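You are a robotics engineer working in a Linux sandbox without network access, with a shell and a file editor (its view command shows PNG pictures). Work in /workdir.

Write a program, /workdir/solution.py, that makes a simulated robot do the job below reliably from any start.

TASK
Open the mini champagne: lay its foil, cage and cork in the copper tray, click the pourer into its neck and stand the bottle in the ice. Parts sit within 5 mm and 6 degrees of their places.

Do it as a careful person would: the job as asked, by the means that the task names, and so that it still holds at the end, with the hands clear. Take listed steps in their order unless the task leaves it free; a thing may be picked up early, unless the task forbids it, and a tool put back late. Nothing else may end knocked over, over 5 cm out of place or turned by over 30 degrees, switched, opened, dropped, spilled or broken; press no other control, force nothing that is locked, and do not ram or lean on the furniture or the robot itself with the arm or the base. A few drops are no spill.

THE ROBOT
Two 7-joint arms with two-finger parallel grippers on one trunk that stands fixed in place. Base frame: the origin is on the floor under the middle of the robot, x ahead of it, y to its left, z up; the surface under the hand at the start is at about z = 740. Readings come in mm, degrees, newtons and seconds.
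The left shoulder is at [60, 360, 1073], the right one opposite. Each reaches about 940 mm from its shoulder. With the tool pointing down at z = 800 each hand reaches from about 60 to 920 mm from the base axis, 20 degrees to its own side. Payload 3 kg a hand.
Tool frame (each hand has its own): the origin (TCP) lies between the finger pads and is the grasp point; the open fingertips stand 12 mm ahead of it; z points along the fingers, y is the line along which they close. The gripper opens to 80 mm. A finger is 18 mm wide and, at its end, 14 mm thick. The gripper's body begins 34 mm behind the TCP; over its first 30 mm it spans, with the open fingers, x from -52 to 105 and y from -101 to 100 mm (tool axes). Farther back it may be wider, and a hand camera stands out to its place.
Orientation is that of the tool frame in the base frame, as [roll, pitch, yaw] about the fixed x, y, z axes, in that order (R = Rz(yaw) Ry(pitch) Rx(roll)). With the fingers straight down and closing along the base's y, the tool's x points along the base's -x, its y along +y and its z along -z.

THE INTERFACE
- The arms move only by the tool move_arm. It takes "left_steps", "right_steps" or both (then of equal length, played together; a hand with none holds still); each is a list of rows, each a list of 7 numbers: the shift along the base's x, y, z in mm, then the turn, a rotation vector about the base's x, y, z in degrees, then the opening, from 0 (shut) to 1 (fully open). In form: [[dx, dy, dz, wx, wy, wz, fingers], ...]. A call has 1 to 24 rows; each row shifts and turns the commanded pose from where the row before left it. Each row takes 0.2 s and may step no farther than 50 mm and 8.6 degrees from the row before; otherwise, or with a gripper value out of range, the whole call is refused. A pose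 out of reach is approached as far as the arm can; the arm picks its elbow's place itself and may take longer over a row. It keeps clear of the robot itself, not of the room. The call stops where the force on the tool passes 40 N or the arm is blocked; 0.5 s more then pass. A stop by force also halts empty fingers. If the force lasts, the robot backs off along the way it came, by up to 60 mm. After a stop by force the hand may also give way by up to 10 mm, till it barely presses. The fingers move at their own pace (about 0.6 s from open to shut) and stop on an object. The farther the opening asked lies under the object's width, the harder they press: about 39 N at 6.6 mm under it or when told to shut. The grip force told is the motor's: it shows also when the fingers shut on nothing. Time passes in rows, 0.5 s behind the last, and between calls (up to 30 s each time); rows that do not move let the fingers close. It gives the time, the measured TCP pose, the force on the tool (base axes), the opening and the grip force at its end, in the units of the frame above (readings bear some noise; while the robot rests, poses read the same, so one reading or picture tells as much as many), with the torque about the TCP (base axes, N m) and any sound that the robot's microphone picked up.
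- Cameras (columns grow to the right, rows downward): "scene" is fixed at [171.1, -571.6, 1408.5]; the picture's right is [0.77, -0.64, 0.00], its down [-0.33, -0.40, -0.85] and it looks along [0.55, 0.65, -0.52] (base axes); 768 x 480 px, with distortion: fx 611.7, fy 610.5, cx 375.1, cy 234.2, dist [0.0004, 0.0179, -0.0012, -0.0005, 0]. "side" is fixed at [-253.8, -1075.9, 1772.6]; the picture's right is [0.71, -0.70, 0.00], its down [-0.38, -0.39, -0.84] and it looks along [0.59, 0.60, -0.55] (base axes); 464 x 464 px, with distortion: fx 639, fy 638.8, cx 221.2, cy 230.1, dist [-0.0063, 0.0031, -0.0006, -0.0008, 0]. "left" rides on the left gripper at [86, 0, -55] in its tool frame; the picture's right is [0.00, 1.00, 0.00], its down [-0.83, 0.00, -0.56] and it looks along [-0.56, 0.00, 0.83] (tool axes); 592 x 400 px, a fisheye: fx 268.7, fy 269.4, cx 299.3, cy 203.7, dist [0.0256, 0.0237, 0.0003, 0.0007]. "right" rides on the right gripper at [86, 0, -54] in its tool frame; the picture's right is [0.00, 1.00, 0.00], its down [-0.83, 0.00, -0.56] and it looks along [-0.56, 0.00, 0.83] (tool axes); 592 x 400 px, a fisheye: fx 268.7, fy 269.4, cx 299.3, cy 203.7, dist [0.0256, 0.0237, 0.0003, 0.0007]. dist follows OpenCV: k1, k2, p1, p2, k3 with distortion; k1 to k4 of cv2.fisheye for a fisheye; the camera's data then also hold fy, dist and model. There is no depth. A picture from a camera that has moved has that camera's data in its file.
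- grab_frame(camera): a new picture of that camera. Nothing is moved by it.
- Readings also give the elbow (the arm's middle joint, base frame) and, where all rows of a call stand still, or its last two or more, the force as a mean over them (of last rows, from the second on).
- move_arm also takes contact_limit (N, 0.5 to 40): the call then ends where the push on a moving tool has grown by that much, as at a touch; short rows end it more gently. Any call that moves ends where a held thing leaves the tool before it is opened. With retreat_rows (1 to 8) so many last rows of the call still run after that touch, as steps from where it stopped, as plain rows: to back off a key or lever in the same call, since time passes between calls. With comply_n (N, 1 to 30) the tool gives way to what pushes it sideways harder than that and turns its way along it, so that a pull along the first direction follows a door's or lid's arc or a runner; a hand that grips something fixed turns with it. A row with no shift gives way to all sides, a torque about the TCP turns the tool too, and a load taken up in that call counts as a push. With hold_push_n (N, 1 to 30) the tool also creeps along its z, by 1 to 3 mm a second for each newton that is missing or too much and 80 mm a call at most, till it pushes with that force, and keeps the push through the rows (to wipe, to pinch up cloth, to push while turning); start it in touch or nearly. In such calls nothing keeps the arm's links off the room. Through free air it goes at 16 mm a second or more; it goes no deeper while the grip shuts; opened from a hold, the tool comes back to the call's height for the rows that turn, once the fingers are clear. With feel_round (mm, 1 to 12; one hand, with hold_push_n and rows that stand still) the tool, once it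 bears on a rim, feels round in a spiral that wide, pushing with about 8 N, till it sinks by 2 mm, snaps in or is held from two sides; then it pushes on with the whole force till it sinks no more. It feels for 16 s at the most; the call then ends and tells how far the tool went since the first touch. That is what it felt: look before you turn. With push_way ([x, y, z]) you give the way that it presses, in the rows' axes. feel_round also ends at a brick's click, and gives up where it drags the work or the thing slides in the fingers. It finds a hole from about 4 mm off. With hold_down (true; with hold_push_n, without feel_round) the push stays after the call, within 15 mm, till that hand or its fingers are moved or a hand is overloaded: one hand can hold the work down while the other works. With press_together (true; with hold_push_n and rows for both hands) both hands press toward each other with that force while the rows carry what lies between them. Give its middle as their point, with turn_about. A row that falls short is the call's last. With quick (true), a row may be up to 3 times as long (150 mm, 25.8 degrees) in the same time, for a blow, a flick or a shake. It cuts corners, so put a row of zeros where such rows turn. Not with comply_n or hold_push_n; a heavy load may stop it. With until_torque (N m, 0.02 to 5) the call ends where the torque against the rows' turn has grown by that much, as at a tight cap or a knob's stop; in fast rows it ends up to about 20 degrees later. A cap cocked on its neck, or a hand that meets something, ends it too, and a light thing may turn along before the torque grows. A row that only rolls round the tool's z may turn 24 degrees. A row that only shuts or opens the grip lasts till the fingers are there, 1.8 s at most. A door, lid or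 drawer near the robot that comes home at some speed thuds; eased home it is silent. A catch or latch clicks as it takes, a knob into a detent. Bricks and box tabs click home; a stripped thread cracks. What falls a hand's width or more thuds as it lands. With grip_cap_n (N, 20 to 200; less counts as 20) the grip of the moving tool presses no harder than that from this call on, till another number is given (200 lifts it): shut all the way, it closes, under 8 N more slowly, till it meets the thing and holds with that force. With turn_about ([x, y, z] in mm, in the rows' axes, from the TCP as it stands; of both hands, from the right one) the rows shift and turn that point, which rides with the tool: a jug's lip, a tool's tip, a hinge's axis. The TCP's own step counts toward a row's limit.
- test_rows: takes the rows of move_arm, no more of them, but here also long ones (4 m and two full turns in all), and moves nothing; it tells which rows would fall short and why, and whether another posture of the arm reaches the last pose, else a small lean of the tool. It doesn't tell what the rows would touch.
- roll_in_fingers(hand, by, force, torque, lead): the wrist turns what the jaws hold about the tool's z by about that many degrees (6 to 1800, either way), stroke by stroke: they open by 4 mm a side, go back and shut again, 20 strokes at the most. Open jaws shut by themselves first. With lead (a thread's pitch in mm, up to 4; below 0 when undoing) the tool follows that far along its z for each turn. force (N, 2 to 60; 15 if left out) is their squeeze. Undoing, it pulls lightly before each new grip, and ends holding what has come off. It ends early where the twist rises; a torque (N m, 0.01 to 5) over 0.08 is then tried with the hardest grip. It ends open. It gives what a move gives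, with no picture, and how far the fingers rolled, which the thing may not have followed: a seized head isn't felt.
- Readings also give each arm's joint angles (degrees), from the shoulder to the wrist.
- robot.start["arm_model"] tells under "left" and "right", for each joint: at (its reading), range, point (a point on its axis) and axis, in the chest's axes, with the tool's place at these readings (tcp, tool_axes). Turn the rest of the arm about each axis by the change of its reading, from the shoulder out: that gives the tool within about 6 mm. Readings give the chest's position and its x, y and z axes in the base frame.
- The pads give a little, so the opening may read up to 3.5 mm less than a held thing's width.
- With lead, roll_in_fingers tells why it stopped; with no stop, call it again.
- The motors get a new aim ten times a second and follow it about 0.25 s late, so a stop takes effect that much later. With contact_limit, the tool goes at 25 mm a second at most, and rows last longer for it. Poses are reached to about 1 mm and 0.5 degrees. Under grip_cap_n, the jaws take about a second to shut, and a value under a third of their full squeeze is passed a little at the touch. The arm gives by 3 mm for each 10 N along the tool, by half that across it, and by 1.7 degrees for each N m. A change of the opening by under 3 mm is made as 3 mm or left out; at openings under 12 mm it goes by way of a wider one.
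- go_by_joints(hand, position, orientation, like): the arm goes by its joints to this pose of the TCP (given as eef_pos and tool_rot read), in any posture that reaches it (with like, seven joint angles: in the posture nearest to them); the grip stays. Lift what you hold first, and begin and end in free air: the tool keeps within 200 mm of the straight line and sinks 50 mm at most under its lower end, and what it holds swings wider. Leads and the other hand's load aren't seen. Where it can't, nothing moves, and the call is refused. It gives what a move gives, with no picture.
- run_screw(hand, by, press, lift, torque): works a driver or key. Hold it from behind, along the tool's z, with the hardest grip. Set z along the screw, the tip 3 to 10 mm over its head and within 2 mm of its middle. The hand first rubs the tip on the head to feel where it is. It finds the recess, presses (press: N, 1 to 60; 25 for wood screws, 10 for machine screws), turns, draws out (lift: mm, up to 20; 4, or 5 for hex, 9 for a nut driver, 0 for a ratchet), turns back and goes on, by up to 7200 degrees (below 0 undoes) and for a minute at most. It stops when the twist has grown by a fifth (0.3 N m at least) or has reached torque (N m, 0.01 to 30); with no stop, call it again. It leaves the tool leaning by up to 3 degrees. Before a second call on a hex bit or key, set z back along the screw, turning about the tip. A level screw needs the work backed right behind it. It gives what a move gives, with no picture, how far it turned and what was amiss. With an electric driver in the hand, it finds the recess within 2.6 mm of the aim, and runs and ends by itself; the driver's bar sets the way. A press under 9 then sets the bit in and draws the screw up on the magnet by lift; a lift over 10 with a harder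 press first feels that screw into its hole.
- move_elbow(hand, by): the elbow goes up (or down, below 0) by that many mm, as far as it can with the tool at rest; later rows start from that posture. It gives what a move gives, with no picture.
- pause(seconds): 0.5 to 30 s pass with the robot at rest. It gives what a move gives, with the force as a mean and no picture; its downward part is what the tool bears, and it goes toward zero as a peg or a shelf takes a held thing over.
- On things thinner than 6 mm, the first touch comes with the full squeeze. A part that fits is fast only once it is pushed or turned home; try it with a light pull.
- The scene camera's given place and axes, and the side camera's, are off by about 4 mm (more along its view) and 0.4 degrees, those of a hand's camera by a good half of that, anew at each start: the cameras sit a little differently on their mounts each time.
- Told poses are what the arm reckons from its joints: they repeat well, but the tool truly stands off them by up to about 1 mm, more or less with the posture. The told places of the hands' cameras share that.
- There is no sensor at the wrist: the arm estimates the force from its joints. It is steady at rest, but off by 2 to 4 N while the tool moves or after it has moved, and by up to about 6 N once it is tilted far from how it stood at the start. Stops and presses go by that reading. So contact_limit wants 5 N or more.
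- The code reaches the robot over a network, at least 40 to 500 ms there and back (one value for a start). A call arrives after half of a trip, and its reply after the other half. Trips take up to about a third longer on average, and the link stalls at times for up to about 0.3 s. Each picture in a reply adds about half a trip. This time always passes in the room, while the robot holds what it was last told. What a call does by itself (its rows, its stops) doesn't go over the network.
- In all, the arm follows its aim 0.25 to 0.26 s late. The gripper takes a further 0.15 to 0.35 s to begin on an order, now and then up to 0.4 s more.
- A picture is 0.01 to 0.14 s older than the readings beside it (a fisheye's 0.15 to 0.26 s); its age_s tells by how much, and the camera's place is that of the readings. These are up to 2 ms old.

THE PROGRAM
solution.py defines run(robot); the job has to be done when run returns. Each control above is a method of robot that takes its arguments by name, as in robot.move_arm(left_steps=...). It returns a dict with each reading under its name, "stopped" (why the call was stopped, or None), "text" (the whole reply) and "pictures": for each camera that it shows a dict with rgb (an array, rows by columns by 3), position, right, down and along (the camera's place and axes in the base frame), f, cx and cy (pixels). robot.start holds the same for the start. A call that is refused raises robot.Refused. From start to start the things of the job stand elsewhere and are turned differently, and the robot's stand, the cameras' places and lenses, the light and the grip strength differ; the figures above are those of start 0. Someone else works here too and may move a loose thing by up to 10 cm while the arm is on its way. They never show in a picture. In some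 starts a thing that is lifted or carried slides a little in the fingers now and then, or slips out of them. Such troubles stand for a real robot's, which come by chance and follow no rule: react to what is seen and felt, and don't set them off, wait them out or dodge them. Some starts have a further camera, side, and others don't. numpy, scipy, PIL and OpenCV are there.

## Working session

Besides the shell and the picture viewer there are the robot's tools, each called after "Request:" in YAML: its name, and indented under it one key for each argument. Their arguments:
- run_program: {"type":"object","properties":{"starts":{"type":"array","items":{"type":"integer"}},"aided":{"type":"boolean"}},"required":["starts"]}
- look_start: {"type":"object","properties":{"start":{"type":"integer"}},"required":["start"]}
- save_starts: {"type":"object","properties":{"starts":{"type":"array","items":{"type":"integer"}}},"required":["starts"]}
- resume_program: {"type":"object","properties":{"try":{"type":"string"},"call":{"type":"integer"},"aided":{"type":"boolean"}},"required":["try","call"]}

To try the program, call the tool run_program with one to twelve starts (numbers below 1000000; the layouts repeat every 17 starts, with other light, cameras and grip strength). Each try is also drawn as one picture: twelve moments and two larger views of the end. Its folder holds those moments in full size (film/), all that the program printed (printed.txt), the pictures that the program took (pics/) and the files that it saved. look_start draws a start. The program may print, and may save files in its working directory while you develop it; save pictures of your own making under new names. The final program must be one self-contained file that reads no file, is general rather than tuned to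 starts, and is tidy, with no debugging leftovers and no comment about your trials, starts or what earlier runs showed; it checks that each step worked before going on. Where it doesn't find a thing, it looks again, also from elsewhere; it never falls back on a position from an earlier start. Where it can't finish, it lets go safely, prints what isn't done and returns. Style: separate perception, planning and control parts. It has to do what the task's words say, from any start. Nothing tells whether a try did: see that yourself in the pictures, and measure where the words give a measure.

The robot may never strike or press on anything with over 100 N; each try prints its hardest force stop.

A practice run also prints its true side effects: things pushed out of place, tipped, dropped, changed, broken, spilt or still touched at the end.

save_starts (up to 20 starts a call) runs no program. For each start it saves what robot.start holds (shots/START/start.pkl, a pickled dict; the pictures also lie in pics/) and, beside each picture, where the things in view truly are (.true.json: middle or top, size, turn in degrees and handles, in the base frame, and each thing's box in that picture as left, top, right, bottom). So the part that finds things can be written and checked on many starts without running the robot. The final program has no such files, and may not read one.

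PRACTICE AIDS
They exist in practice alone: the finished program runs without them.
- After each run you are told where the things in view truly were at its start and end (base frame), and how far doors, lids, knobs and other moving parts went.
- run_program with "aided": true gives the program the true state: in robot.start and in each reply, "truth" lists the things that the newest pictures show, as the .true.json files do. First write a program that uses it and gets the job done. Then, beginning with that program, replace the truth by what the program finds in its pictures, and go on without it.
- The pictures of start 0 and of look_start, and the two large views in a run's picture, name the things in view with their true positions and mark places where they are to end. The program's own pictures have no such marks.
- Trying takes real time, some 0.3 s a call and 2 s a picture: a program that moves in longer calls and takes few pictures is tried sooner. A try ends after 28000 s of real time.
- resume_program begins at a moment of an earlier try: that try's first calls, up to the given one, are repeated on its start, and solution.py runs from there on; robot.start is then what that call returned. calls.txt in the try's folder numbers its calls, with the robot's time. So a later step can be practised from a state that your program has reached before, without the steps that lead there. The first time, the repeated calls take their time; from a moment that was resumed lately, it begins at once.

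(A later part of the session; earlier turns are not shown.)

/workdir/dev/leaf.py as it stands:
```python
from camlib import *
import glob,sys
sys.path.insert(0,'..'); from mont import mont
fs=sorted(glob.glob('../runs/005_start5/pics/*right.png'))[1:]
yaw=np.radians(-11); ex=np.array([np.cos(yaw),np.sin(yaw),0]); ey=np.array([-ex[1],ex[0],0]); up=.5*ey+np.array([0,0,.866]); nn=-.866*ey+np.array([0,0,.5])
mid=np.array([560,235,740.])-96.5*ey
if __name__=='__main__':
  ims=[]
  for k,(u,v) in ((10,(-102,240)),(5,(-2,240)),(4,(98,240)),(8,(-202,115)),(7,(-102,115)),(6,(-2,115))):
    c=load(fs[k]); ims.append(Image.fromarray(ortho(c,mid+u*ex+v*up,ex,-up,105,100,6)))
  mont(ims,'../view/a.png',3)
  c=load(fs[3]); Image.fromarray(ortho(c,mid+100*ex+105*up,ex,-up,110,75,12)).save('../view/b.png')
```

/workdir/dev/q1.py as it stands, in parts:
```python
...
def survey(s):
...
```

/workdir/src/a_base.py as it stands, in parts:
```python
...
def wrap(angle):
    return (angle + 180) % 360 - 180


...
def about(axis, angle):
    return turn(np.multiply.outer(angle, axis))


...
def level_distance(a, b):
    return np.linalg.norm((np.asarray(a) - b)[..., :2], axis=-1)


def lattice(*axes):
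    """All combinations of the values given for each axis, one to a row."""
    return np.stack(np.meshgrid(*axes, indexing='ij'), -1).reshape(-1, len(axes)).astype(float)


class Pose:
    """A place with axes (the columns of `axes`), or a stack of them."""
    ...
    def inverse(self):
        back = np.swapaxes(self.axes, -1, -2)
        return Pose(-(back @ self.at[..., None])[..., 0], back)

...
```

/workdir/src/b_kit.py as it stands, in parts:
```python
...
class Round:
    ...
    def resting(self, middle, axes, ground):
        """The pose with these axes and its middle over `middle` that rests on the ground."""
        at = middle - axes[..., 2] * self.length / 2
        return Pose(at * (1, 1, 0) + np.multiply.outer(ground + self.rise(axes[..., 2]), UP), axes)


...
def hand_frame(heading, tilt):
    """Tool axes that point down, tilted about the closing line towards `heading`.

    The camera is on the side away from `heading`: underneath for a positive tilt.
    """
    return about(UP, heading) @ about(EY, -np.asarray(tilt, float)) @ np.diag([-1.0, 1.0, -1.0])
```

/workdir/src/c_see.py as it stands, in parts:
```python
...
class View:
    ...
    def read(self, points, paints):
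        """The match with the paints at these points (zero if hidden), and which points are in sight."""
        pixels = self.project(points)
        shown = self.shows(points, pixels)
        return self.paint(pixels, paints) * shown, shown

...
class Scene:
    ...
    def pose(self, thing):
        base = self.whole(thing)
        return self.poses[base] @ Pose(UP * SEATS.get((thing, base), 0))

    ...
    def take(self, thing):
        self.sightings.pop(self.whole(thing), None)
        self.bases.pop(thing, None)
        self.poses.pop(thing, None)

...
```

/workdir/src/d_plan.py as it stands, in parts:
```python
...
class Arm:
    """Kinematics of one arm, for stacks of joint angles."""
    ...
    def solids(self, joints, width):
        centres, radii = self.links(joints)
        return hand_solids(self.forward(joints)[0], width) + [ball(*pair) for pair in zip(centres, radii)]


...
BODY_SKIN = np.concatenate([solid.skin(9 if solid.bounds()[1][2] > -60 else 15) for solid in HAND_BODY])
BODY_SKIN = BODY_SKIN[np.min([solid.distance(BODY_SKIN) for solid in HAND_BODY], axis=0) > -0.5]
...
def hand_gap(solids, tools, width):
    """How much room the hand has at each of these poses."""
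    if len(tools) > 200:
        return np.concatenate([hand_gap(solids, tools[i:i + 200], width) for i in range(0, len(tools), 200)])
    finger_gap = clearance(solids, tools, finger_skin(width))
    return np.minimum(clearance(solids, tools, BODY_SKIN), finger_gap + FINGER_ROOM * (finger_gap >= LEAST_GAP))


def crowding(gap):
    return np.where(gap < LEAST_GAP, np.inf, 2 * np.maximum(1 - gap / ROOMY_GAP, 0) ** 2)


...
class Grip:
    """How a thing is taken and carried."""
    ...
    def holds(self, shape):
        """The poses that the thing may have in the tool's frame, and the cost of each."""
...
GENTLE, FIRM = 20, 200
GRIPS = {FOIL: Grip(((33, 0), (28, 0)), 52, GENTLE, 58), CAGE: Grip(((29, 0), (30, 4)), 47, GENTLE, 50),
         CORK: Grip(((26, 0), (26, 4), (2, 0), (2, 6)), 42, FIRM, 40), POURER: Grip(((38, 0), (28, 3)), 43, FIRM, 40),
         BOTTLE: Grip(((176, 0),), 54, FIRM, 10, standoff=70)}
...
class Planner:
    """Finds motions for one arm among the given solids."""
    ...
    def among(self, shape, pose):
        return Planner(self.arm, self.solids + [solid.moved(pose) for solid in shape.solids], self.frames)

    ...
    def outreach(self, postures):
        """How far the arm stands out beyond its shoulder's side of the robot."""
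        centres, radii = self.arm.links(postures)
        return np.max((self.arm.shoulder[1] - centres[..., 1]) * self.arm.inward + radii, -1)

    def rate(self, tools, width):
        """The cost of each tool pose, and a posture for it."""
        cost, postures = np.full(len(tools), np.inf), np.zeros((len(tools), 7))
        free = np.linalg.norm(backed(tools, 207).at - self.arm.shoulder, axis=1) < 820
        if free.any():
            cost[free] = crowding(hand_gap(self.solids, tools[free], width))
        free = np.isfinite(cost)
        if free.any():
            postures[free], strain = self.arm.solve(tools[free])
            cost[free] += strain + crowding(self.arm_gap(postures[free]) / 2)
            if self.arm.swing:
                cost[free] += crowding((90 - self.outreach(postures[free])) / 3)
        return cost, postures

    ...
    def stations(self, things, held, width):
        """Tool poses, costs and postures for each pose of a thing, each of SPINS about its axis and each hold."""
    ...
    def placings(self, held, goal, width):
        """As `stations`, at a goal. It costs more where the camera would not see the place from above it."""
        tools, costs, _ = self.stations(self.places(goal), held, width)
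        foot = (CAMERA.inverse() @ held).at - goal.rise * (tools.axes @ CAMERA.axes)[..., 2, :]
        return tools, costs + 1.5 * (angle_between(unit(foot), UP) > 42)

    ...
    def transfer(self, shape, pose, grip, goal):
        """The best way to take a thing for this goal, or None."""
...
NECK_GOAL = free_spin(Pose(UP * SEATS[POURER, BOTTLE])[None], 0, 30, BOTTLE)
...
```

View /workdir/runs/015_start2/film.png

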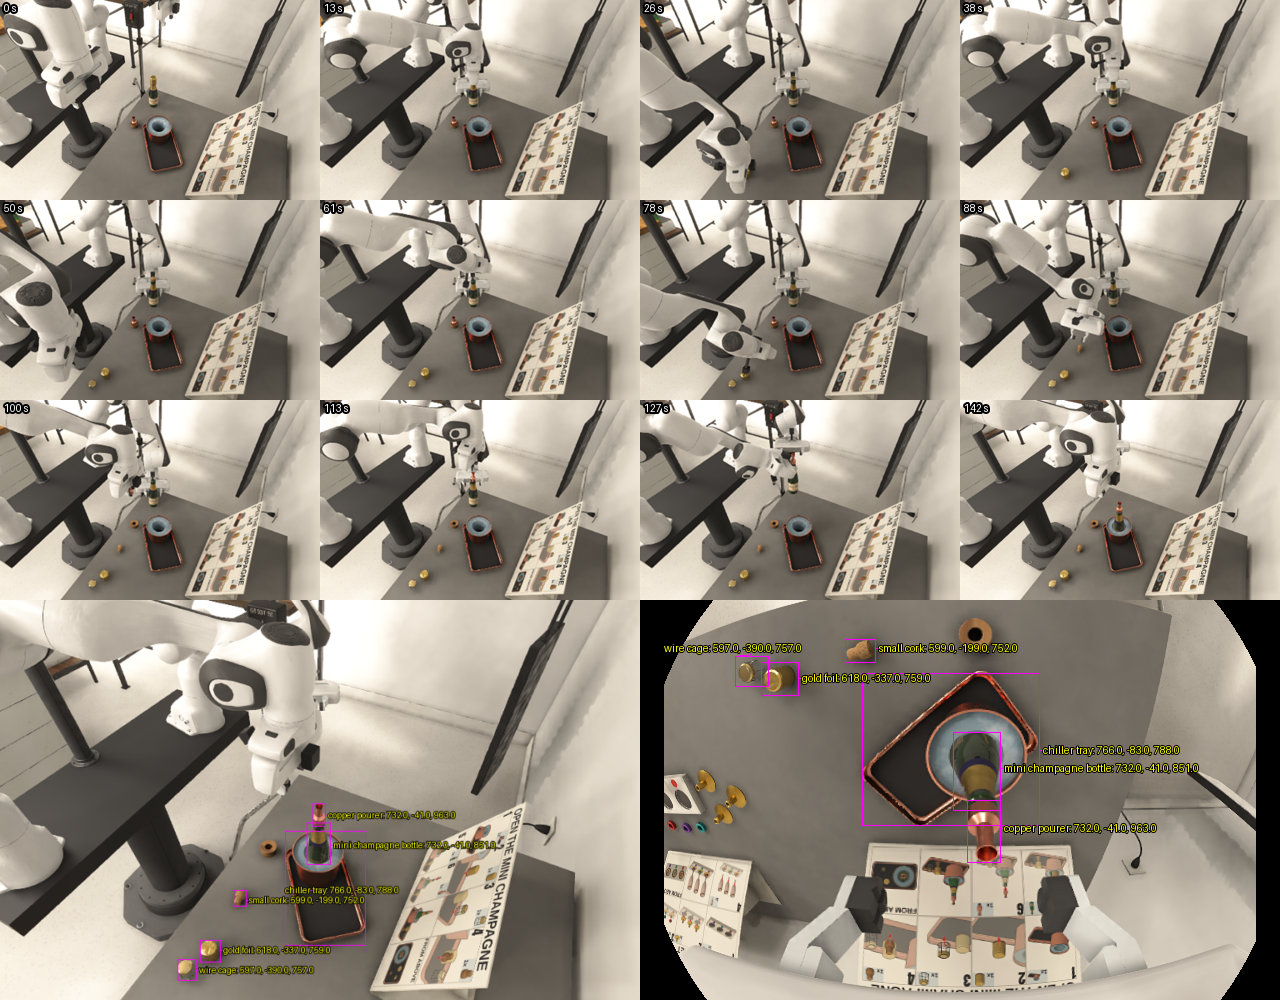

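```bash
cd /workdir; cat runs/015_start2/printed.txt | cut -c1-220 | head -80; head -30 runs/015_start2/calls.txt | cut -c1-200
```

```text
grip z=[603.4, 144.4, 946.3] F=[-0.3, -0.2, 0.2] w=34.0 g=17.1 stop=None []
 z=[604.0, 144.7, 971.2] F=[-1.8, 0.0, -1.2] w=34.0 g=17.1 stop=None ['heard: pop']
t=24.7 stop=stopped in row 9 (right hand): the force on the tool changed by as much as was asked; the commanded pose now lies on the row's line, as far along as the tool got
   r p=[616.9, -328.9, 778.9] r=[-179.9, 0.1, -149.9] F=[-2.6, 2.1, -0.9] M=[-0.26, -0.29, -0.02] w=34.0 g=16.7 q=[-1.0, 31.4, 3.8, 124.1, -4.8, 24.6, -23.5]
down z=[616.9, -328.9, 778.9] F=[-2.6, 2.1, -0.9] w=34.0 g=16.7 stop=stopped in row 9 (right hand): the force on the tool changed by as much as was asked; the commanded pose now lies on the row's line, as far along as th
   T {'name': 'mini champagne bottle', 'centre': [604.0, 145.0, 835.0], 'size': [56.0, 56.0, 190.0], 'yaw': 37.0, 'tilt': 0, 'foot_top_z': [740.0, 930.0]}
   T {'name': 'gold foil', 'centre': [617.0, -329.0, 761.0], 'size': [36.0, 36.0, 42.0], 'yaw': 38.0, 'tilt': 0, 'foot_top_z': [740.0, 782.0]}
   T {'name': 'copper pourer', 'centre': [585.0, -40.0, 777.0], 'size': [27.0, 27.0, 68.0], 'yaw': -90.0, 'tilt': 0, 'foot_top_z': [743.0, 811.0]}
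   T {'name': 'flute foot', 'centre': [840.0, -555.0, 756.0], 'size': [57.0, 57.0, 32.0], 'yaw': -90.0, 'tilt': 0, 'foot_top_z': [740.0, 772.0]}
   T {'name': 'flute foot', 'centre': [797.0, -633.0, 756.0], 'size': [57.0, 57.0, 32.0], 'yaw': -90.0, 'tilt': 0, 'foot_top_z': [740.0, 772.0]}
   T {'name': 'flute foot', 'centre': [888.0, -630.0, 756.0], 'size': [57.0, 57.0, 32.0], 'yaw': -90.0, 'tilt': 0, 'foot_top_z': [740.0, 772.0]}
grip z=[603.0, 144.3, 944.2] F=[-0.8, -0.3, -1.8] w=29.0 g=18.0 stop=None []
 z=[603.7, 144.0, 968.6] F=[-1.8, 0.2, -0.8] w=29.0 g=17.9 stop=None ['heard: pop']
t=46.2 stop=stopped in row 8 (right hand): the force on the tool changed by as much as was asked; the commanded pose now lies on the row's line, as far along as the tool got
   r p=[596.9, -390.1, 772.5] r=[-179.9, 0.0, -149.9] F=[-1.7, -1.6, 1.3] M=[0.13, -0.11, 0.06] w=29.0 g=17.3 q=[-4.4, 30.1, 1.0, 128.0, -1.6, 21.8, -32.2]
down z=[596.9, -390.1, 772.5] F=[-1.7, -1.6, 1.3] w=29.0 g=17.3 stop=stopped in row 8 (right hand): the force on the tool changed by as much as was asked; the commanded pose now lies on the row's line, as far along as th
   T {'name': 'wire cage', 'centre': [597.0, -390.0, 757.0], 'size': [33.0, 31.0, 35.0], 'yaw': 38.0, 'tilt': 0, 'foot_top_z': [740.0, 775.0]}
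cork z=[603.0, 148.1, 938.7] F=[0.0, -0.5, -0.5] w=25.5 g=30.1 stop=None []
   T {'name': 'small cork', 'centre': [604.0, 145.0, 931.0], 'size': [26.0, 26.0, 34.0], 'yaw': 37.0, 'tilt': 0, 'foot_top_z': [914.0, 948.0]}
 z=[603.2, 148.2, 962.8] F=[-1.5, 1.6, -0.6] w=25.2 g=30.0 stop=None ['heard: pop']
   T {'name': 'small cork', 'centre': [603.0, 145.0, 1006.0], 'size': [26.0, 26.0, 34.0], 'yaw': 37.0, 'tilt': 0, 'foot_top_z': [989.0, 1023.0]}
down z=[599.8, -190.0, 755.5] F=[0.3, 1.4, 0.2] w=25.2 g=29.7 stop=None []
   T {'name': 'small cork', 'centre': [601.0, -198.0, 759.0], 'size': [26.0, 26.0, 34.0], 'yaw': 11.0, 'tilt': 90, 'foot_top_z': [741.0, 776.0]}
   T {'name': 'small cork', 'centre': [598.0, -202.0, 752.0], 'size': [26.0, 26.0, 34.0], 'yaw': 13.0, 'tilt': 76, 'foot_top_z': [733.0, 770.0]}
   T {'name': 'small cork', 'centre': [598.0, -202.0, 752.0], 'size': [26.0, 26.0, 34.0], 'yaw': 13.0, 'tilt': 76, 'foot_top_z': [733.0, 770.0]}
{'name': 'small cork', 'centre': [598.0, -202.0, 752.0], 'size': [26.0, 26.0, 34.0], 'yaw': 13.0, 'tilt': 76, 'foot_top_z': [733.0, 770.0]}
shank z=[604.2, -215.4, 770.8] F=[-7.2, 3.9, 32.2] w=0.0 g=21.5 stop=None []
   T {'name': 'small cork', 'centre': [602.0, -201.0, 752.0], 'size': [26.0, 26.0, 34.0], 'yaw': 16.0, 'tilt': 77, 'foot_top_z': [731.0, 773.0]}
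   T {'name': 'small cork', 'centre': [600.0, -201.0, 752.0], 'size': [26.0, 26.0, 34.0], 'yaw': 15.0, 'tilt': 76, 'foot_top_z': [732.0, 771.0]}
t=85.6 stop=stopped in row 5 (right hand): the force on the tool changed by as much as was asked; the commanded pose now lies on the row's line, as far along as the tool got
   r p=[599.1, -189.7, 778.5] r=[179.8, -60.0, -79.7] F=[-1.0, -0.5, 2.9] M=[0.12, -0.07, 0.16] w=0.0 g=21.3 q=[30.8, 46.7, 2.2, 101.3, -56.9, 76.6, -29.9]
down z=[599.1, -189.7, 778.5] F=[-1.0, -0.5, 2.9] w=0.0 g=21.3 stop=stopped in row 5 (right hand): the force on the tool changed by as much as was asked; the commanded pose now lies on the row's line, as far along as the
   T {'name': 'small cork', 'centre': [599.0, -199.0, 752.0], 'size': [26.0, 26.0, 34.0], 'yaw': 12.0, 'tilt': 90, 'foot_top_z': [737.0, 768.0]}
pourer z=[584.5, -39.7, 780.8] F=[-0.1, -1.0, -1.5] w=25.8 g=29.9 stop=None []
in z=[604.2, 144.5, 956.1] F=[-1.8, -0.6, -0.3] w=25.8 g=30.2 stop=None []
push z=[604.7, 145.1, 951.5] F=[-4.4, -1.1, 11.5] w=25.8 g=30.2 stop=None []
 z=[604.2, 144.6, 951.5] F=[-5.9, -0.6, 3.0] w=25.8 g=29.8 stop=None []
   T {'name': 'copper pourer', 'centre': [604.0, 145.0, 947.0], 'size': [27.0, 27.0, 68.0], 'yaw': -90.0, 'tilt': 0, 'foot_top_z': [913.0, 981.0]}
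   T {'name': 'mini champagne bottle', 'centre': [603.0, 145.0, 835.0], 'size': [56.0, 56.0, 190.0], 'yaw': 37.0, 'tilt': 0, 'foot_top_z': [740.0, 930.0]}
neck z=[603.9, 144.6, 915.8] F=[-1.0, 0.0, -1.9] w=63.8 g=0.0 stop=None []
 z=[603.8, 144.7, 915.8] F=[-1.8, 0.2, -2.4] w=27.5 g=29.9 stop=None []
 z=[603.7, 143.8, 934.9] F=[-1.1, 3.5, -6.3] w=27.5 g=29.8 stop=None []
hang z=[603.6, 144.0, 934.9] F=[-1.2, 3.4, -6.2] w=27.5 g=30.3 stop=None []
   T {'name': 'mini champagne bottle', 'centre': [603.0, 144.0, 854.0], 'size': [56.0, 56.0, 190.0], 'yaw': 37.0, 'tilt': 0, 'foot_top_z': [759.0, 950.0]}
   T {'name': 'mini champagne bottle', 'centre': [732.0, -40.0, 948.0], 'size': [56.0, 56.0, 190.0], 'yaw': 17.0, 'tilt': 0, 'foot_top_z': [852.0, 1043.0]}
   T {'name': 'bottle leaflet', 'centre': [1059.0, -43.0, 873.0], 'size': [420.0, 193.0, 265.0], 'yaw': -92.0, 'tilt': 0, 'foot_top_z': [740.0, 1005.0]}
 z=[731.6, -40.6, 959.9] F=[-1.6, 2.7, -4.2] w=27.5 g=29.8 stop=None []
t=137.2 stop=stopped in row 17 (right hand): the force on the tool changed by as much as was asked; the commanded pose now lies on the row's line, as far along as the tool got
   r p=[731.7, -40.6, 931.4] r=[-179.2, 60.0, -149.4] F=[-1.4, 3.7, -4.5] M=[-0.03, -0.15, -0.24] w=27.5 g=29.5 q=[7.2, 42.6, 21.9, 111.6, 4.0, -31.6, -19.5]
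ice z=[731.7, -40.6, 931.4] F=[-1.4, 3.7, -4.5] w=27.5 g=29.5 stop=stopped in row 17 (right hand): the force on the tool changed by as much as was asked; the commanded pose now lies on the row's line, as far along as the
   T {'name': 'chiller tray', 'centre': [766.0, -83.0, 788.0], 'size': [260.0, 150.0, 96.0], 'yaw': -51.0, 'tilt': 0, 'foot_top_z': [740.0, 836.0]}
   T {'name': 'mini champagne bottle', 'centre': [732.0, -41.0, 851.0], 'size': [56.0, 56.0, 190.0], 'yaw': 17.0, 'tilt': 0, 'foot_top_z': [756.0, 946.0]}
   T {'name': 'gold foil', 'centre': [618.0, -337.0, 759.0], 'size': [36.0, 36.0, 42.0], 'yaw': 38.0, 'tilt': 1, 'foot_top_z': [738.0, 780.0]}
   T {'name': 'copper pourer', 'centre': [732.0, -41.0, 963.0], 'size': [27.0, 27.0, 68.0], 'yaw': -111.0, 'tilt': 0, 'foot_top_z': [929.0, 997.0]}
   T {'name': 'bottle leaflet', 'centre': [1059.0, -43.0, 873.0], 'size': [420.0, 193.0, 265.0], 'yaw': -92.0, 'tilt': 0, 'foot_top_z': [740.0, 1005.0]}
   T {'name': 'chiller tray', 'centre': [766.0, -83.0, 788.0], 'size': [260.0, 150.0, 96.0], 'yaw': -51.0, 'tilt': 0, 'foot_top_z': [740.0, 836.0]}
   T {'name': 'mini champagne bottle', 'centre': [732.0, -41.0, 851.0], 'size': [56.0, 56.0, 190.0], 'yaw': 17.0, 'tilt': 0, 'foot_top_z': [756.0, 946.0]}
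   T {'name': 'gold foil', 'centre': [618.0, -337.0, 759.0], 'size': [36.0, 36.0, 42.0], 'yaw': 38.0, 'tilt': 1, 'foot_top_z': [738.0, 780.0]}
   T {'name': 'copper pourer', 'centre': [732.0, -41.0, 963.0], 'size': [27.0, 27.0, 68.0], 'yaw': -111.0, 'tilt': 0, 'foot_top_z': [929.0, 997.0]}
   T {'name': 'bottle leaflet', 'centre': [1059.0, -43.0, 873.0], 'size': [420.0, 193.0, 265.0], 'yaw': -92.0, 'tilt': 0, 'foot_top_z': [740.0, 1005.0]}
   T {'name': 'chiller tray', 'centre': [766.0, -83.0, 788.0], 'size': [260.0, 150.0, 96.0], 'yaw': -51.0, 'tilt': 0, 'foot_top_z': [740.0, 836.0]}
   T {'name': 'mini champagne bottle', 'centre': [732.0, -41.0, 851.0], 'size': [56.0, 56.0, 190.0], 'yaw': 17.0, 'tilt': 0, 'foot_top_z': [756.0, 946.0]}
   T {'name': 'gold foil', 'centre': [618.0, -337.0, 759.0], 'size': [36.0, 36.0, 42.0], 'yaw': 38.0, 'tilt': 1, 'foot_top_z': [738.0, 780.0]}
   T {'name': 'wire cage', 'centre': [597.0, -390.0, 757.0], 'size': [33.0, 31.0, 35.0], 'yaw': 38.0, 'tilt': 0, 'foot_top_z': [740.0, 775.0]}
   T {'name': 'small cork', 'centre': [599.0, -199.0, 752.0], 'size': [26.0, 26.0, 34.0], 'yaw': 12.0, 'tilt': 90, 'foot_top_z': [737.0, 768.0]}
   T {'name': 'copper pourer', 'centre': [732.0, -41.0, 963.0], 'size': [27.0, 27.0, 68.0], 'yaw': -111.0, 'tilt': 0, 'foot_top_z': [929.0, 997.0]}
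1 3.4 s go_by_joints
2 4.9 s move_arm
3 6.9 s move_arm
4 8.5 s move_arm
5 11.3 s move_arm
6 12.8 s move_arm
7 14.4 s move_arm
8 16.6 s move_arm
9 17.7 s move_arm
10 20.7 s move_arm
11 22.4 s move_arm
12 24.7 s move_arm
13 25.9 s move_arm
14 27.1 s move_arm
15 27.1 s grab_frame
16 28.7 s move_arm
17 31.7 s move_arm
18 33.4 s move_arm
19 35.4 s move_arm
20 37.5 s move_arm
21 38.9 s move_arm
22 42.2 s move_arm
23 44.0 s move_arm
24 46.2 s move_arm
25 47.4 s move_arm
26 48.5 s move_arm
27 48.6 s grab_frame
28 50.2 s move_arm
29 53.9 s move_arm
30 55.6 s move_arm
```

View /workdir/start0/pics/000_right.png

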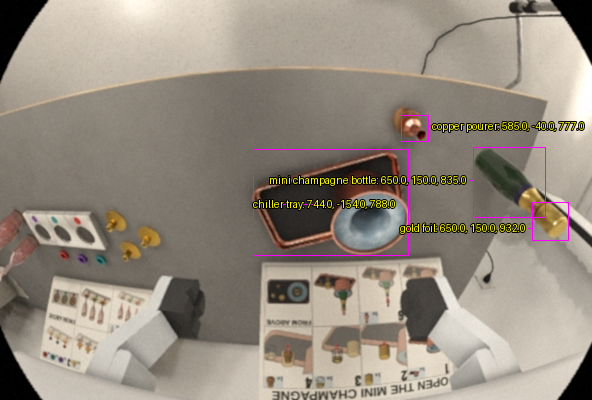

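```bash
cd /workdir; ls view | head -80; cat shots/0/pics/000_right.true.json | head -c 2500; cat dev/leaf2.py
```

```text
a.png
b.png
{"time_s": 0.0, "things": [{"name": "chiller tray", "centre": [744.0, -154.0, 788.0], "size": [260.0, 150.0, 96.0], "yaw": -72.0, "tilt": 0, "foot_top_z": [740.0, 836.0], "box": [253, 149, 408, 255]}, {"name": "mini champagne bottle", "centre": [650.0, 150.0, 835.0], "size": [56.0, 56.0, 190.0], "yaw": 150.0, "tilt": 0, "foot_top_z": [740.0, 930.0], "box": [473, 147, 545, 217]}, {"name": "gold foil", "centre": [650.0, 150.0, 932.0], "size": [36.0, 36.0, 42.0], "yaw": 150.0, "tilt": 0, "foot_top_z": [910.0, 953.0], "box": [532, 202, 568, 240]}, {"name": "copper pourer", "centre": [585.0, -40.0, 777.0], "size": [27.0, 27.0, 68.0], "yaw": -90.0, "tilt": 0, "foot_top_z": [743.0, 811.0], "box": [401, 115, 428, 141]}]}from camlib import *
import glob,sys
sys.path.insert(0,'..'); from mont import mont
from leaf import *
ims=[]
for k,(u,v) in ((11,(-202,240)),(10,(-102,240)),(5,(-2,240)),(4,(98,240)),(8,(-202,125)),(7,(-102,125)),(6,(-2,125)),(3,(98,125))):
    k=min(k,len(fs)-1)
    c=load(fs[k]); ims.append(Image.fromarray(ortho(c,mid+u*ex+v*up,ex,-up,105,115,4)))
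mont(ims,'../view/a.png',4)
print(len(fs))
```

```bash
cd /workdir/dev; cat > q2.py <<'EOF'
# foil placement feasibility: heading x tilt x roll x drop
from q1 import *
for s in map(int,sys.argv[1:]):
    st,sc=survey(s); A=Arm(st,'right'); P=Planner(A,sc.solids(BOTTLE),sc.poses)
    place=sc.poses[TRAY]@IN_TRAY[FOIL]
    print('START',s,level_distance(place.at,A.shoulder).round())
    for h in (33,38):
      for roll,drop in ((0,0),(7,0),(14,0),(0,8),(0,16),(0,24)):
        G=lattice(HEADINGS,np.arange(-45,46,7.5),(-roll,roll) if roll else (0,))
        base=about(UP,G[:,0])@about(EX,G[:,2])
        th=FOIL.resting(place.at,base,744+drop)
        tools=th@Pose(UP*h,hand_frame(0,G[:,1]))
        c,q=P.rate(tools,52)
        i=c.argmin(); g=hand_gap(P.solids,tools[i][None],52)[0]
        print(f'   h{h} roll {roll} drop {drop}: n={np.isfinite(c).sum():3d} best {c[i]:.2f} head {wrap(G[i,0]):.0f} tilt {G[i,1]} gap {g:.1f} q {q[i].round(0)}' if np.isfinite(c[i]) else f'   h{h} roll {roll} drop {drop}: -')
EOF
time python q2.py 1 2 4 7 9 14
```

```text
  bottle err [ 0.43 -1.12] 1.0
START 1 830.0
   h33 roll 0 drop 0: -
   h33 roll 7 drop 0: n=  3 best 0.68 head -90 tilt -22.5 gap 9.9 q [ 8. 78.  0. 38. 25. 57. 84.]
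   h33 roll 14 drop 0: n= 15 best 0.09 head -80 tilt -15.0 gap 11.6 q [10. 72.  0. 51. 21. 46. 74.]
   h33 roll 0 drop 8: -
   h33 roll 0 drop 16: -
   h33 roll 0 drop 24: -
   h38 roll 0 drop 0: -
   h38 roll 7 drop 0: n=  4 best 0.56 head -90 tilt -22.5 gap 9.8 q [ 8. 77.  0. 40. 26. 56. 83.]
   h38 roll 14 drop 0: n= 18 best 0.03 head -80 tilt -15.0 gap 13.0 q [10. 70.  0. 52. 21. 46. 74.]
   h38 roll 0 drop 8: -
   h38 roll 0 drop 16: -
   h38 roll 0 drop 24: -
  bottle err [ 0.11 -1.53] 1.0
START 2 805.0
   h33 roll 0 drop 0: n=  1 best 1.21 head -30 tilt 7.5 gap 3.4 q [20. 72.  0. 48. -7. 56. 54.]
   h33 roll 7 drop 0: n=  8 best 0.10 head -70 tilt -22.5 gap 12.5 q [15. 72.  0. 48. 27. 58. 69.]
   h33 roll 14 drop 0: n= 20 best 0.01 head -60 tilt -22.5 gap 19.1 q [15. 69.  0. 54. 32. 54. 54.]
   h33 roll 0 drop 8: n=  1 best 1.05 head -30 tilt 7.5 gap 4.2 q [20. 70.  0. 49. -7. 56. 54.]
   h33 roll 0 drop 16: n=  1 best 0.27 head -30 tilt 7.5 gap 9.3 q [20. 69.  0. 50. -7. 56. 54.]
   h33 roll 0 drop 24: n=  9 best 0.04 head -30 tilt 7.5 gap 14.4 q [20. 68.  0. 51. -7. 56. 54.]
   h38 roll 0 drop 0: n=  1 best 1.20 head -30 tilt 7.5 gap 3.4 q [20. 71.  0. 49. -7. 56. 54.]
   h38 roll 7 drop 0: n= 11 best 0.09 head -70 tilt -22.5 gap 12.4 q [15. 71.  0. 49. 27. 58. 69.]
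   h38 roll 14 drop 0: n= 23 best 0.00 head -60 tilt -15.0 gap 15.9 q [17. 65.  0. 60. 25. 47. 59.]
   h38 roll 0 drop 8: n=  1 best 0.42 head -30 tilt 7.5 gap 8.0 q [20. 70.  0. 50. -7. 56. 54.]
   h38 roll 0 drop 16: n=  2 best 0.06 head -30 tilt 7.5 gap 12.7 q [20. 69.  0. 50. -7. 56. 54.]
   h38 roll 0 drop 24: n= 17 best 0.03 head -30 tilt 7.5 gap 15.9 q [20. 68.  0. 51. -7. 57. 54.]
  bottle err [-2.86  0.01] 2.0
START 4 844.0
   h33 roll 0 drop 0: -
   h33 roll 7 drop 0: -
   h33 roll 14 drop 0: n=  1 best 1.03 head -80 tilt -22.5 gap 6.6 q [13. 79.  0. 38. 28. 51. 75.]
   h33 roll 0 drop 8: -
   h33 roll 0 drop 16: -
   h33 roll 0 drop 24: -
   h38 roll 0 drop 0: -
   h38 roll 7 drop 0: -
   h38 roll 14 drop 0: n=  5 best 0.88 head -80 tilt -22.5 gap 6.7 q [13. 77.  0. 41. 28. 51. 74.]
   h38 roll 0 drop 8: -
   h38 roll 0 drop 16: -
   h38 roll 0 drop 24: -
  bottle err [-0.09 -0.89] -2.0
START 7 839.0
   h33 roll 0 drop 0: -
   h33 roll 7 drop 0: -
   h33 roll 14 drop 0: n=  7 best 0.08 head 120 tilt -22.5 gap 12.6 q [ 19.  73.   0.  50. -29.  43. -79.]
   h33 roll 0 drop 8: -
   h33 roll 0 drop 16: -
   h33 roll 0 drop 24: -
   h38 roll 0 drop 0: -
   h38 roll 7 drop 0: -
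   h38 roll 14 drop 0: n= 13 best 0.06 head 120 tilt -22.5 gap 12.2 q [ 19.  72.   0.  51. -29.  43. -79.]
   h38 roll 0 drop 8: -
   h38 roll 0 drop 16: -
   h38 roll 0 drop 24: -
  bottle err [ 0.47 -0.87] -0.0
START 9 824.0
   h33 roll 0 drop 0: -
   h33 roll 7 drop 0: -
   h33 roll 14 drop 0: n=  1 best 1.10 head 0 tilt 7.5 gap 3.9 q [16. 72. -0. 49. 15. 49.  8.]
   h33 roll 0 drop 8: n=  1 best 1.42 head 10 tilt 7.5 gap 4.5 q [18. 77. -0. 37. -1. 58.  9.]
   h33 roll 0 drop 16: n=  1 best 0.61 head 10 tilt 7.5 gap 9.5 q [18. 76. -0. 39. -1. 58.  9.]
   h33 roll 0 drop 24: n=  7 best 0.34 head 10 tilt 7.5 gap 14.8 q [18. 74. -0. 40. -1. 58.  9.]
   h38 roll 0 drop 0: n=  1 best 1.65 head 10 tilt 7.5 gap 3.6 q [18. 78. -0. 36. -1. 58.  9.]
   h38 roll 7 drop 0: n=  1 best 1.74 head 20 tilt 7.5 gap 2.9 q [20. 77. -0. 38. -8. 58.  3.]
   h38 roll 14 drop 0: n=  2 best 0.83 head 0 tilt 7.5 gap 5.3 q [16. 71. -0. 50. 15. 49.  8.]
   h38 roll 0 drop 8: n=  1 best 0.79 head 10 tilt 7.5 gap 8.1 q [18. 76. -0. 38. -1. 58.  9.]
   h38 roll 0 drop 16: n=  2 best 0.37 head 10 tilt 7.5 gap 13.1 q [18. 75. -0. 40. -1. 58.  9.]
   h38 roll 0 drop 24: n= 12 best 0.30 head 10 tilt 7.5 gap 16.2 q [18. 74. -0. 41. -1. 58.  9.]
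  bottle err [-0.88 -1.07] 3.0
START 14 797.0
   h33 roll 0 drop 0: n= 19 best 0.22 head -100 tilt -22.5 gap 9.4 q [ 9. 67. -0. 57. 28. 51. 92.]
   h33 roll 7 drop 0: n= 33 best 0.00 head -90 tilt -45.0 gap 15.2 q [ 5. 69. -0. 57. 55. 58. 59.]
   h33 roll 14 drop 0: n= 48 best 0.00 head -90 tilt -30.0 gap 18.1 q [ 9. 62. -0. 69. 46. 40. 61.]
   h33 roll 0 drop 8: n= 28 best 0.01 head -100 tilt -22.5 gap 12.9 q [ 9. 66. -0. 58. 28. 51. 92.]
   h33 roll 0 drop 16: n= 39 best 0.01 head 80 tilt 22.5 gap 12.9 q [  9.  65.  -0.  59.  27.  52. -88.]
   h33 roll 0 drop 24: n= 54 best 0.01 head 80 tilt 22.5 gap 12.9 q [  9.  64.  -0.  59.  27.  52. -87.]
   h38 roll 0 drop 0: n= 27 best 0.01 head -100 tilt -22.5 gap 12.9 q [ 9. 67. -0. 58. 28. 51. 92.]
   h38 roll 7 drop 0: n= 51 best 0.00 head -90 tilt -45.0 gap 17.3 q [ 5. 68. -0. 58. 55. 58. 59.]
   h38 roll 14 drop 0: n= 62 best 0.00 head 100 tilt 30.0 gap 14.2 q [   8.   64.   -0.   64.   43.   48. -125.]
   h38 roll 0 drop 8: n= 31 best 0.01 head 80 tilt 22.5 gap 12.9 q [  9.  66.  -0.  58.  28.  52. -88.]
   h38 roll 0 drop 16: n= 47 best 0.01 head 80 tilt 22.5 gap 12.9 q [  9.  65.  -0.  59.  27.  52. -88.]
   h38 roll 0 drop 24: n= 64 best 0.01 head 80 tilt 22.5 gap 12.9 q [  9.  64.  -0.  60.  27.  52. -87.]
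real	0m18.957s
user	0m21.468s
sys	0m1.351s
```

```bash
cd /workdir; python - <<'EOF'
import re
p='src/d_plan.py'; s=open(p).read()
# left arm comes from its own side
s=s.replace("""                cost[free] += crowding((90 - self.outreach(postures[free])) / 3)
""","""                cost[free] += crowding((90 - self.outreach(postures[free])) / 3) + 2 * (1 + tools.z[free, 1])
""")
s=s.replace("CORK: Grip(((26, 0), (26, 4), (2, 0), (2, 6)), 42, FIRM, 40)","CORK: Grip(((26, 0), (26, 4), (2, 0), (2, 9)), 42, FIRM, 40)")
open(p,'w').write(s)
EOF
cd dev; cat > q3.py <<'EOF'
from q1 import *
st,sc=survey(2); A=Arm(st,'right')
for p in (FOIL,CAGE,CORK): sc.take(p)
P=Planner(A,sc.solids(POURER),sc.poses)
g=GRIPS[POURER]; held,hc=g.holds(POURER); print(len(held),len(BODY_SKIN))
near=P.among(POURER,sc.pose(POURER))
t,c,q=near.stations(sc.pose(POURER)[None],held,g.opening); print(np.isfinite(c[0]).sum(0), c[0].min(0))
t,c=P.placings(held,NECK_GOAL,g.opening); print(np.isfinite(c[0]).sum(0), c[0].min(0))
print([round(np.degrees(np.arctan2(z[0],-z[2]))) for z in held.inverse().z])
print(P.transfer(POURER,sc.pose(POURER),g,NECK_GOAL))
EOF
time python q3.py; python q1.py 2
```

```text
  bottle err [ 0.11 -1.53] 1.0
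46 1460
[ 0  0  0  0  0  0  0 11  9 10 14 20 17 14  8  1  0  0  0  0  0  0  0  0  0  0  0  0  0  0  0  0  0  0  0  0  0  0  0  0  0  0  0  0  0  0] [ inf  inf  inf  inf  inf  inf  inf 1.5  0.33 0.55 0.99 1.17 1.02 1.17 0.99 0.55  inf  inf  inf  inf  inf  inf  inf  inf  inf  inf  inf  inf  inf  inf  inf  inf  inf  inf  inf  inf  inf  inf  inf
  inf  inf  inf  inf  inf  inf  inf]
[ 0  0  0  0  0  0 16 18 18 20 21 32 31 30 21 19  8  7  6  0  0  0  0  0  0  0  0  0  0 15 18 18 20 21 30 28 21 19  8  7  6  0  0  0  0  0] [ inf  inf  inf  inf  inf  inf 0.5  0.37 0.25 0.15 0.07 0.02 0.   0.02 0.07 0.15 0.25 0.37 0.5   inf  inf  inf  inf  inf  inf  inf  inf  inf  inf 0.51 0.38 0.25 0.15 0.07 0.03 0.03 0.07 0.15 0.25
 0.38 0.51  inf  inf  inf  inf  inf]
[-180, -165, -150, -135, -120, -105, -90, -75, -60, -45, -30, -15, 0, 15, 30, 45, 60, 75, 90, 105, 120, 135, 150, 165, -165, -150, -135, -120, -105, -90, -75, -60, -45, -30, -15, 15, 30, 45, 60, 75, 90, 105, 120, 135, 150, 165]
Transfer(load=Load(shape=<lib.Round object at 0x7fade8b495b0>, held=<lib.Pose object at 0x7fade857cd10>, grip=Grip(spots=((38, 0), (28, 3)), opening=43, squeeze=200, lift=40, standoff=50.0, tilts=(-180, -165, -150, -135, -120, -105, -90, -75, -60, -45, -30, -15, 0, 15, 30, 45, 60, 75, 90, 105, 120, 135, 150, 165))), goal=Goal(places=<lib.Pose object at 0x7fade86cf410>, costs=array([[0., 0., 0., 0., 0., 0., 0., 0., 0., 0., 0., 0., 0., 0., 0., 0., 0., 0., 0., 0., 0., 0., 0., 0., 0., 0., 0., 0., 0., 0., 0., 0., 0., 0., 0., 0.]]), rise=30, anchor=<lib.Round object at 0x7fade91e38c0>), pick=<lib.Pose object at 0x7fade8587f50>, posture=array([ 24.24,  29.59,  -0.9 , 128.69, 131.78,  44.13,  18.86]), cost=np.float64(0.8566943492087381))
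  bottle err [ 0.11 -1.53] 1.0
START 2 2.4s
real	0m4.200s
user	0m4.529s
sys	0m0.372s
Traceback (most recent call last):
  File "/workdir/dev/q1.py", line 47, in <module>
    try: sim(s)
         ~~~^^^
  File "/workdir/dev/q1.py", line 35, in sim
    execute('left',BOTTLE,T); w['left']=56
    ~~~~~~~^^^^^^^^^^^^^^^^^
  File "/workdir/dev/q1.py", line 24, in execute
    A=arms[h]; g=T.load.grip
                 ^^^^^^
AttributeError: 'NoneType' object has no attribute 'load'
```

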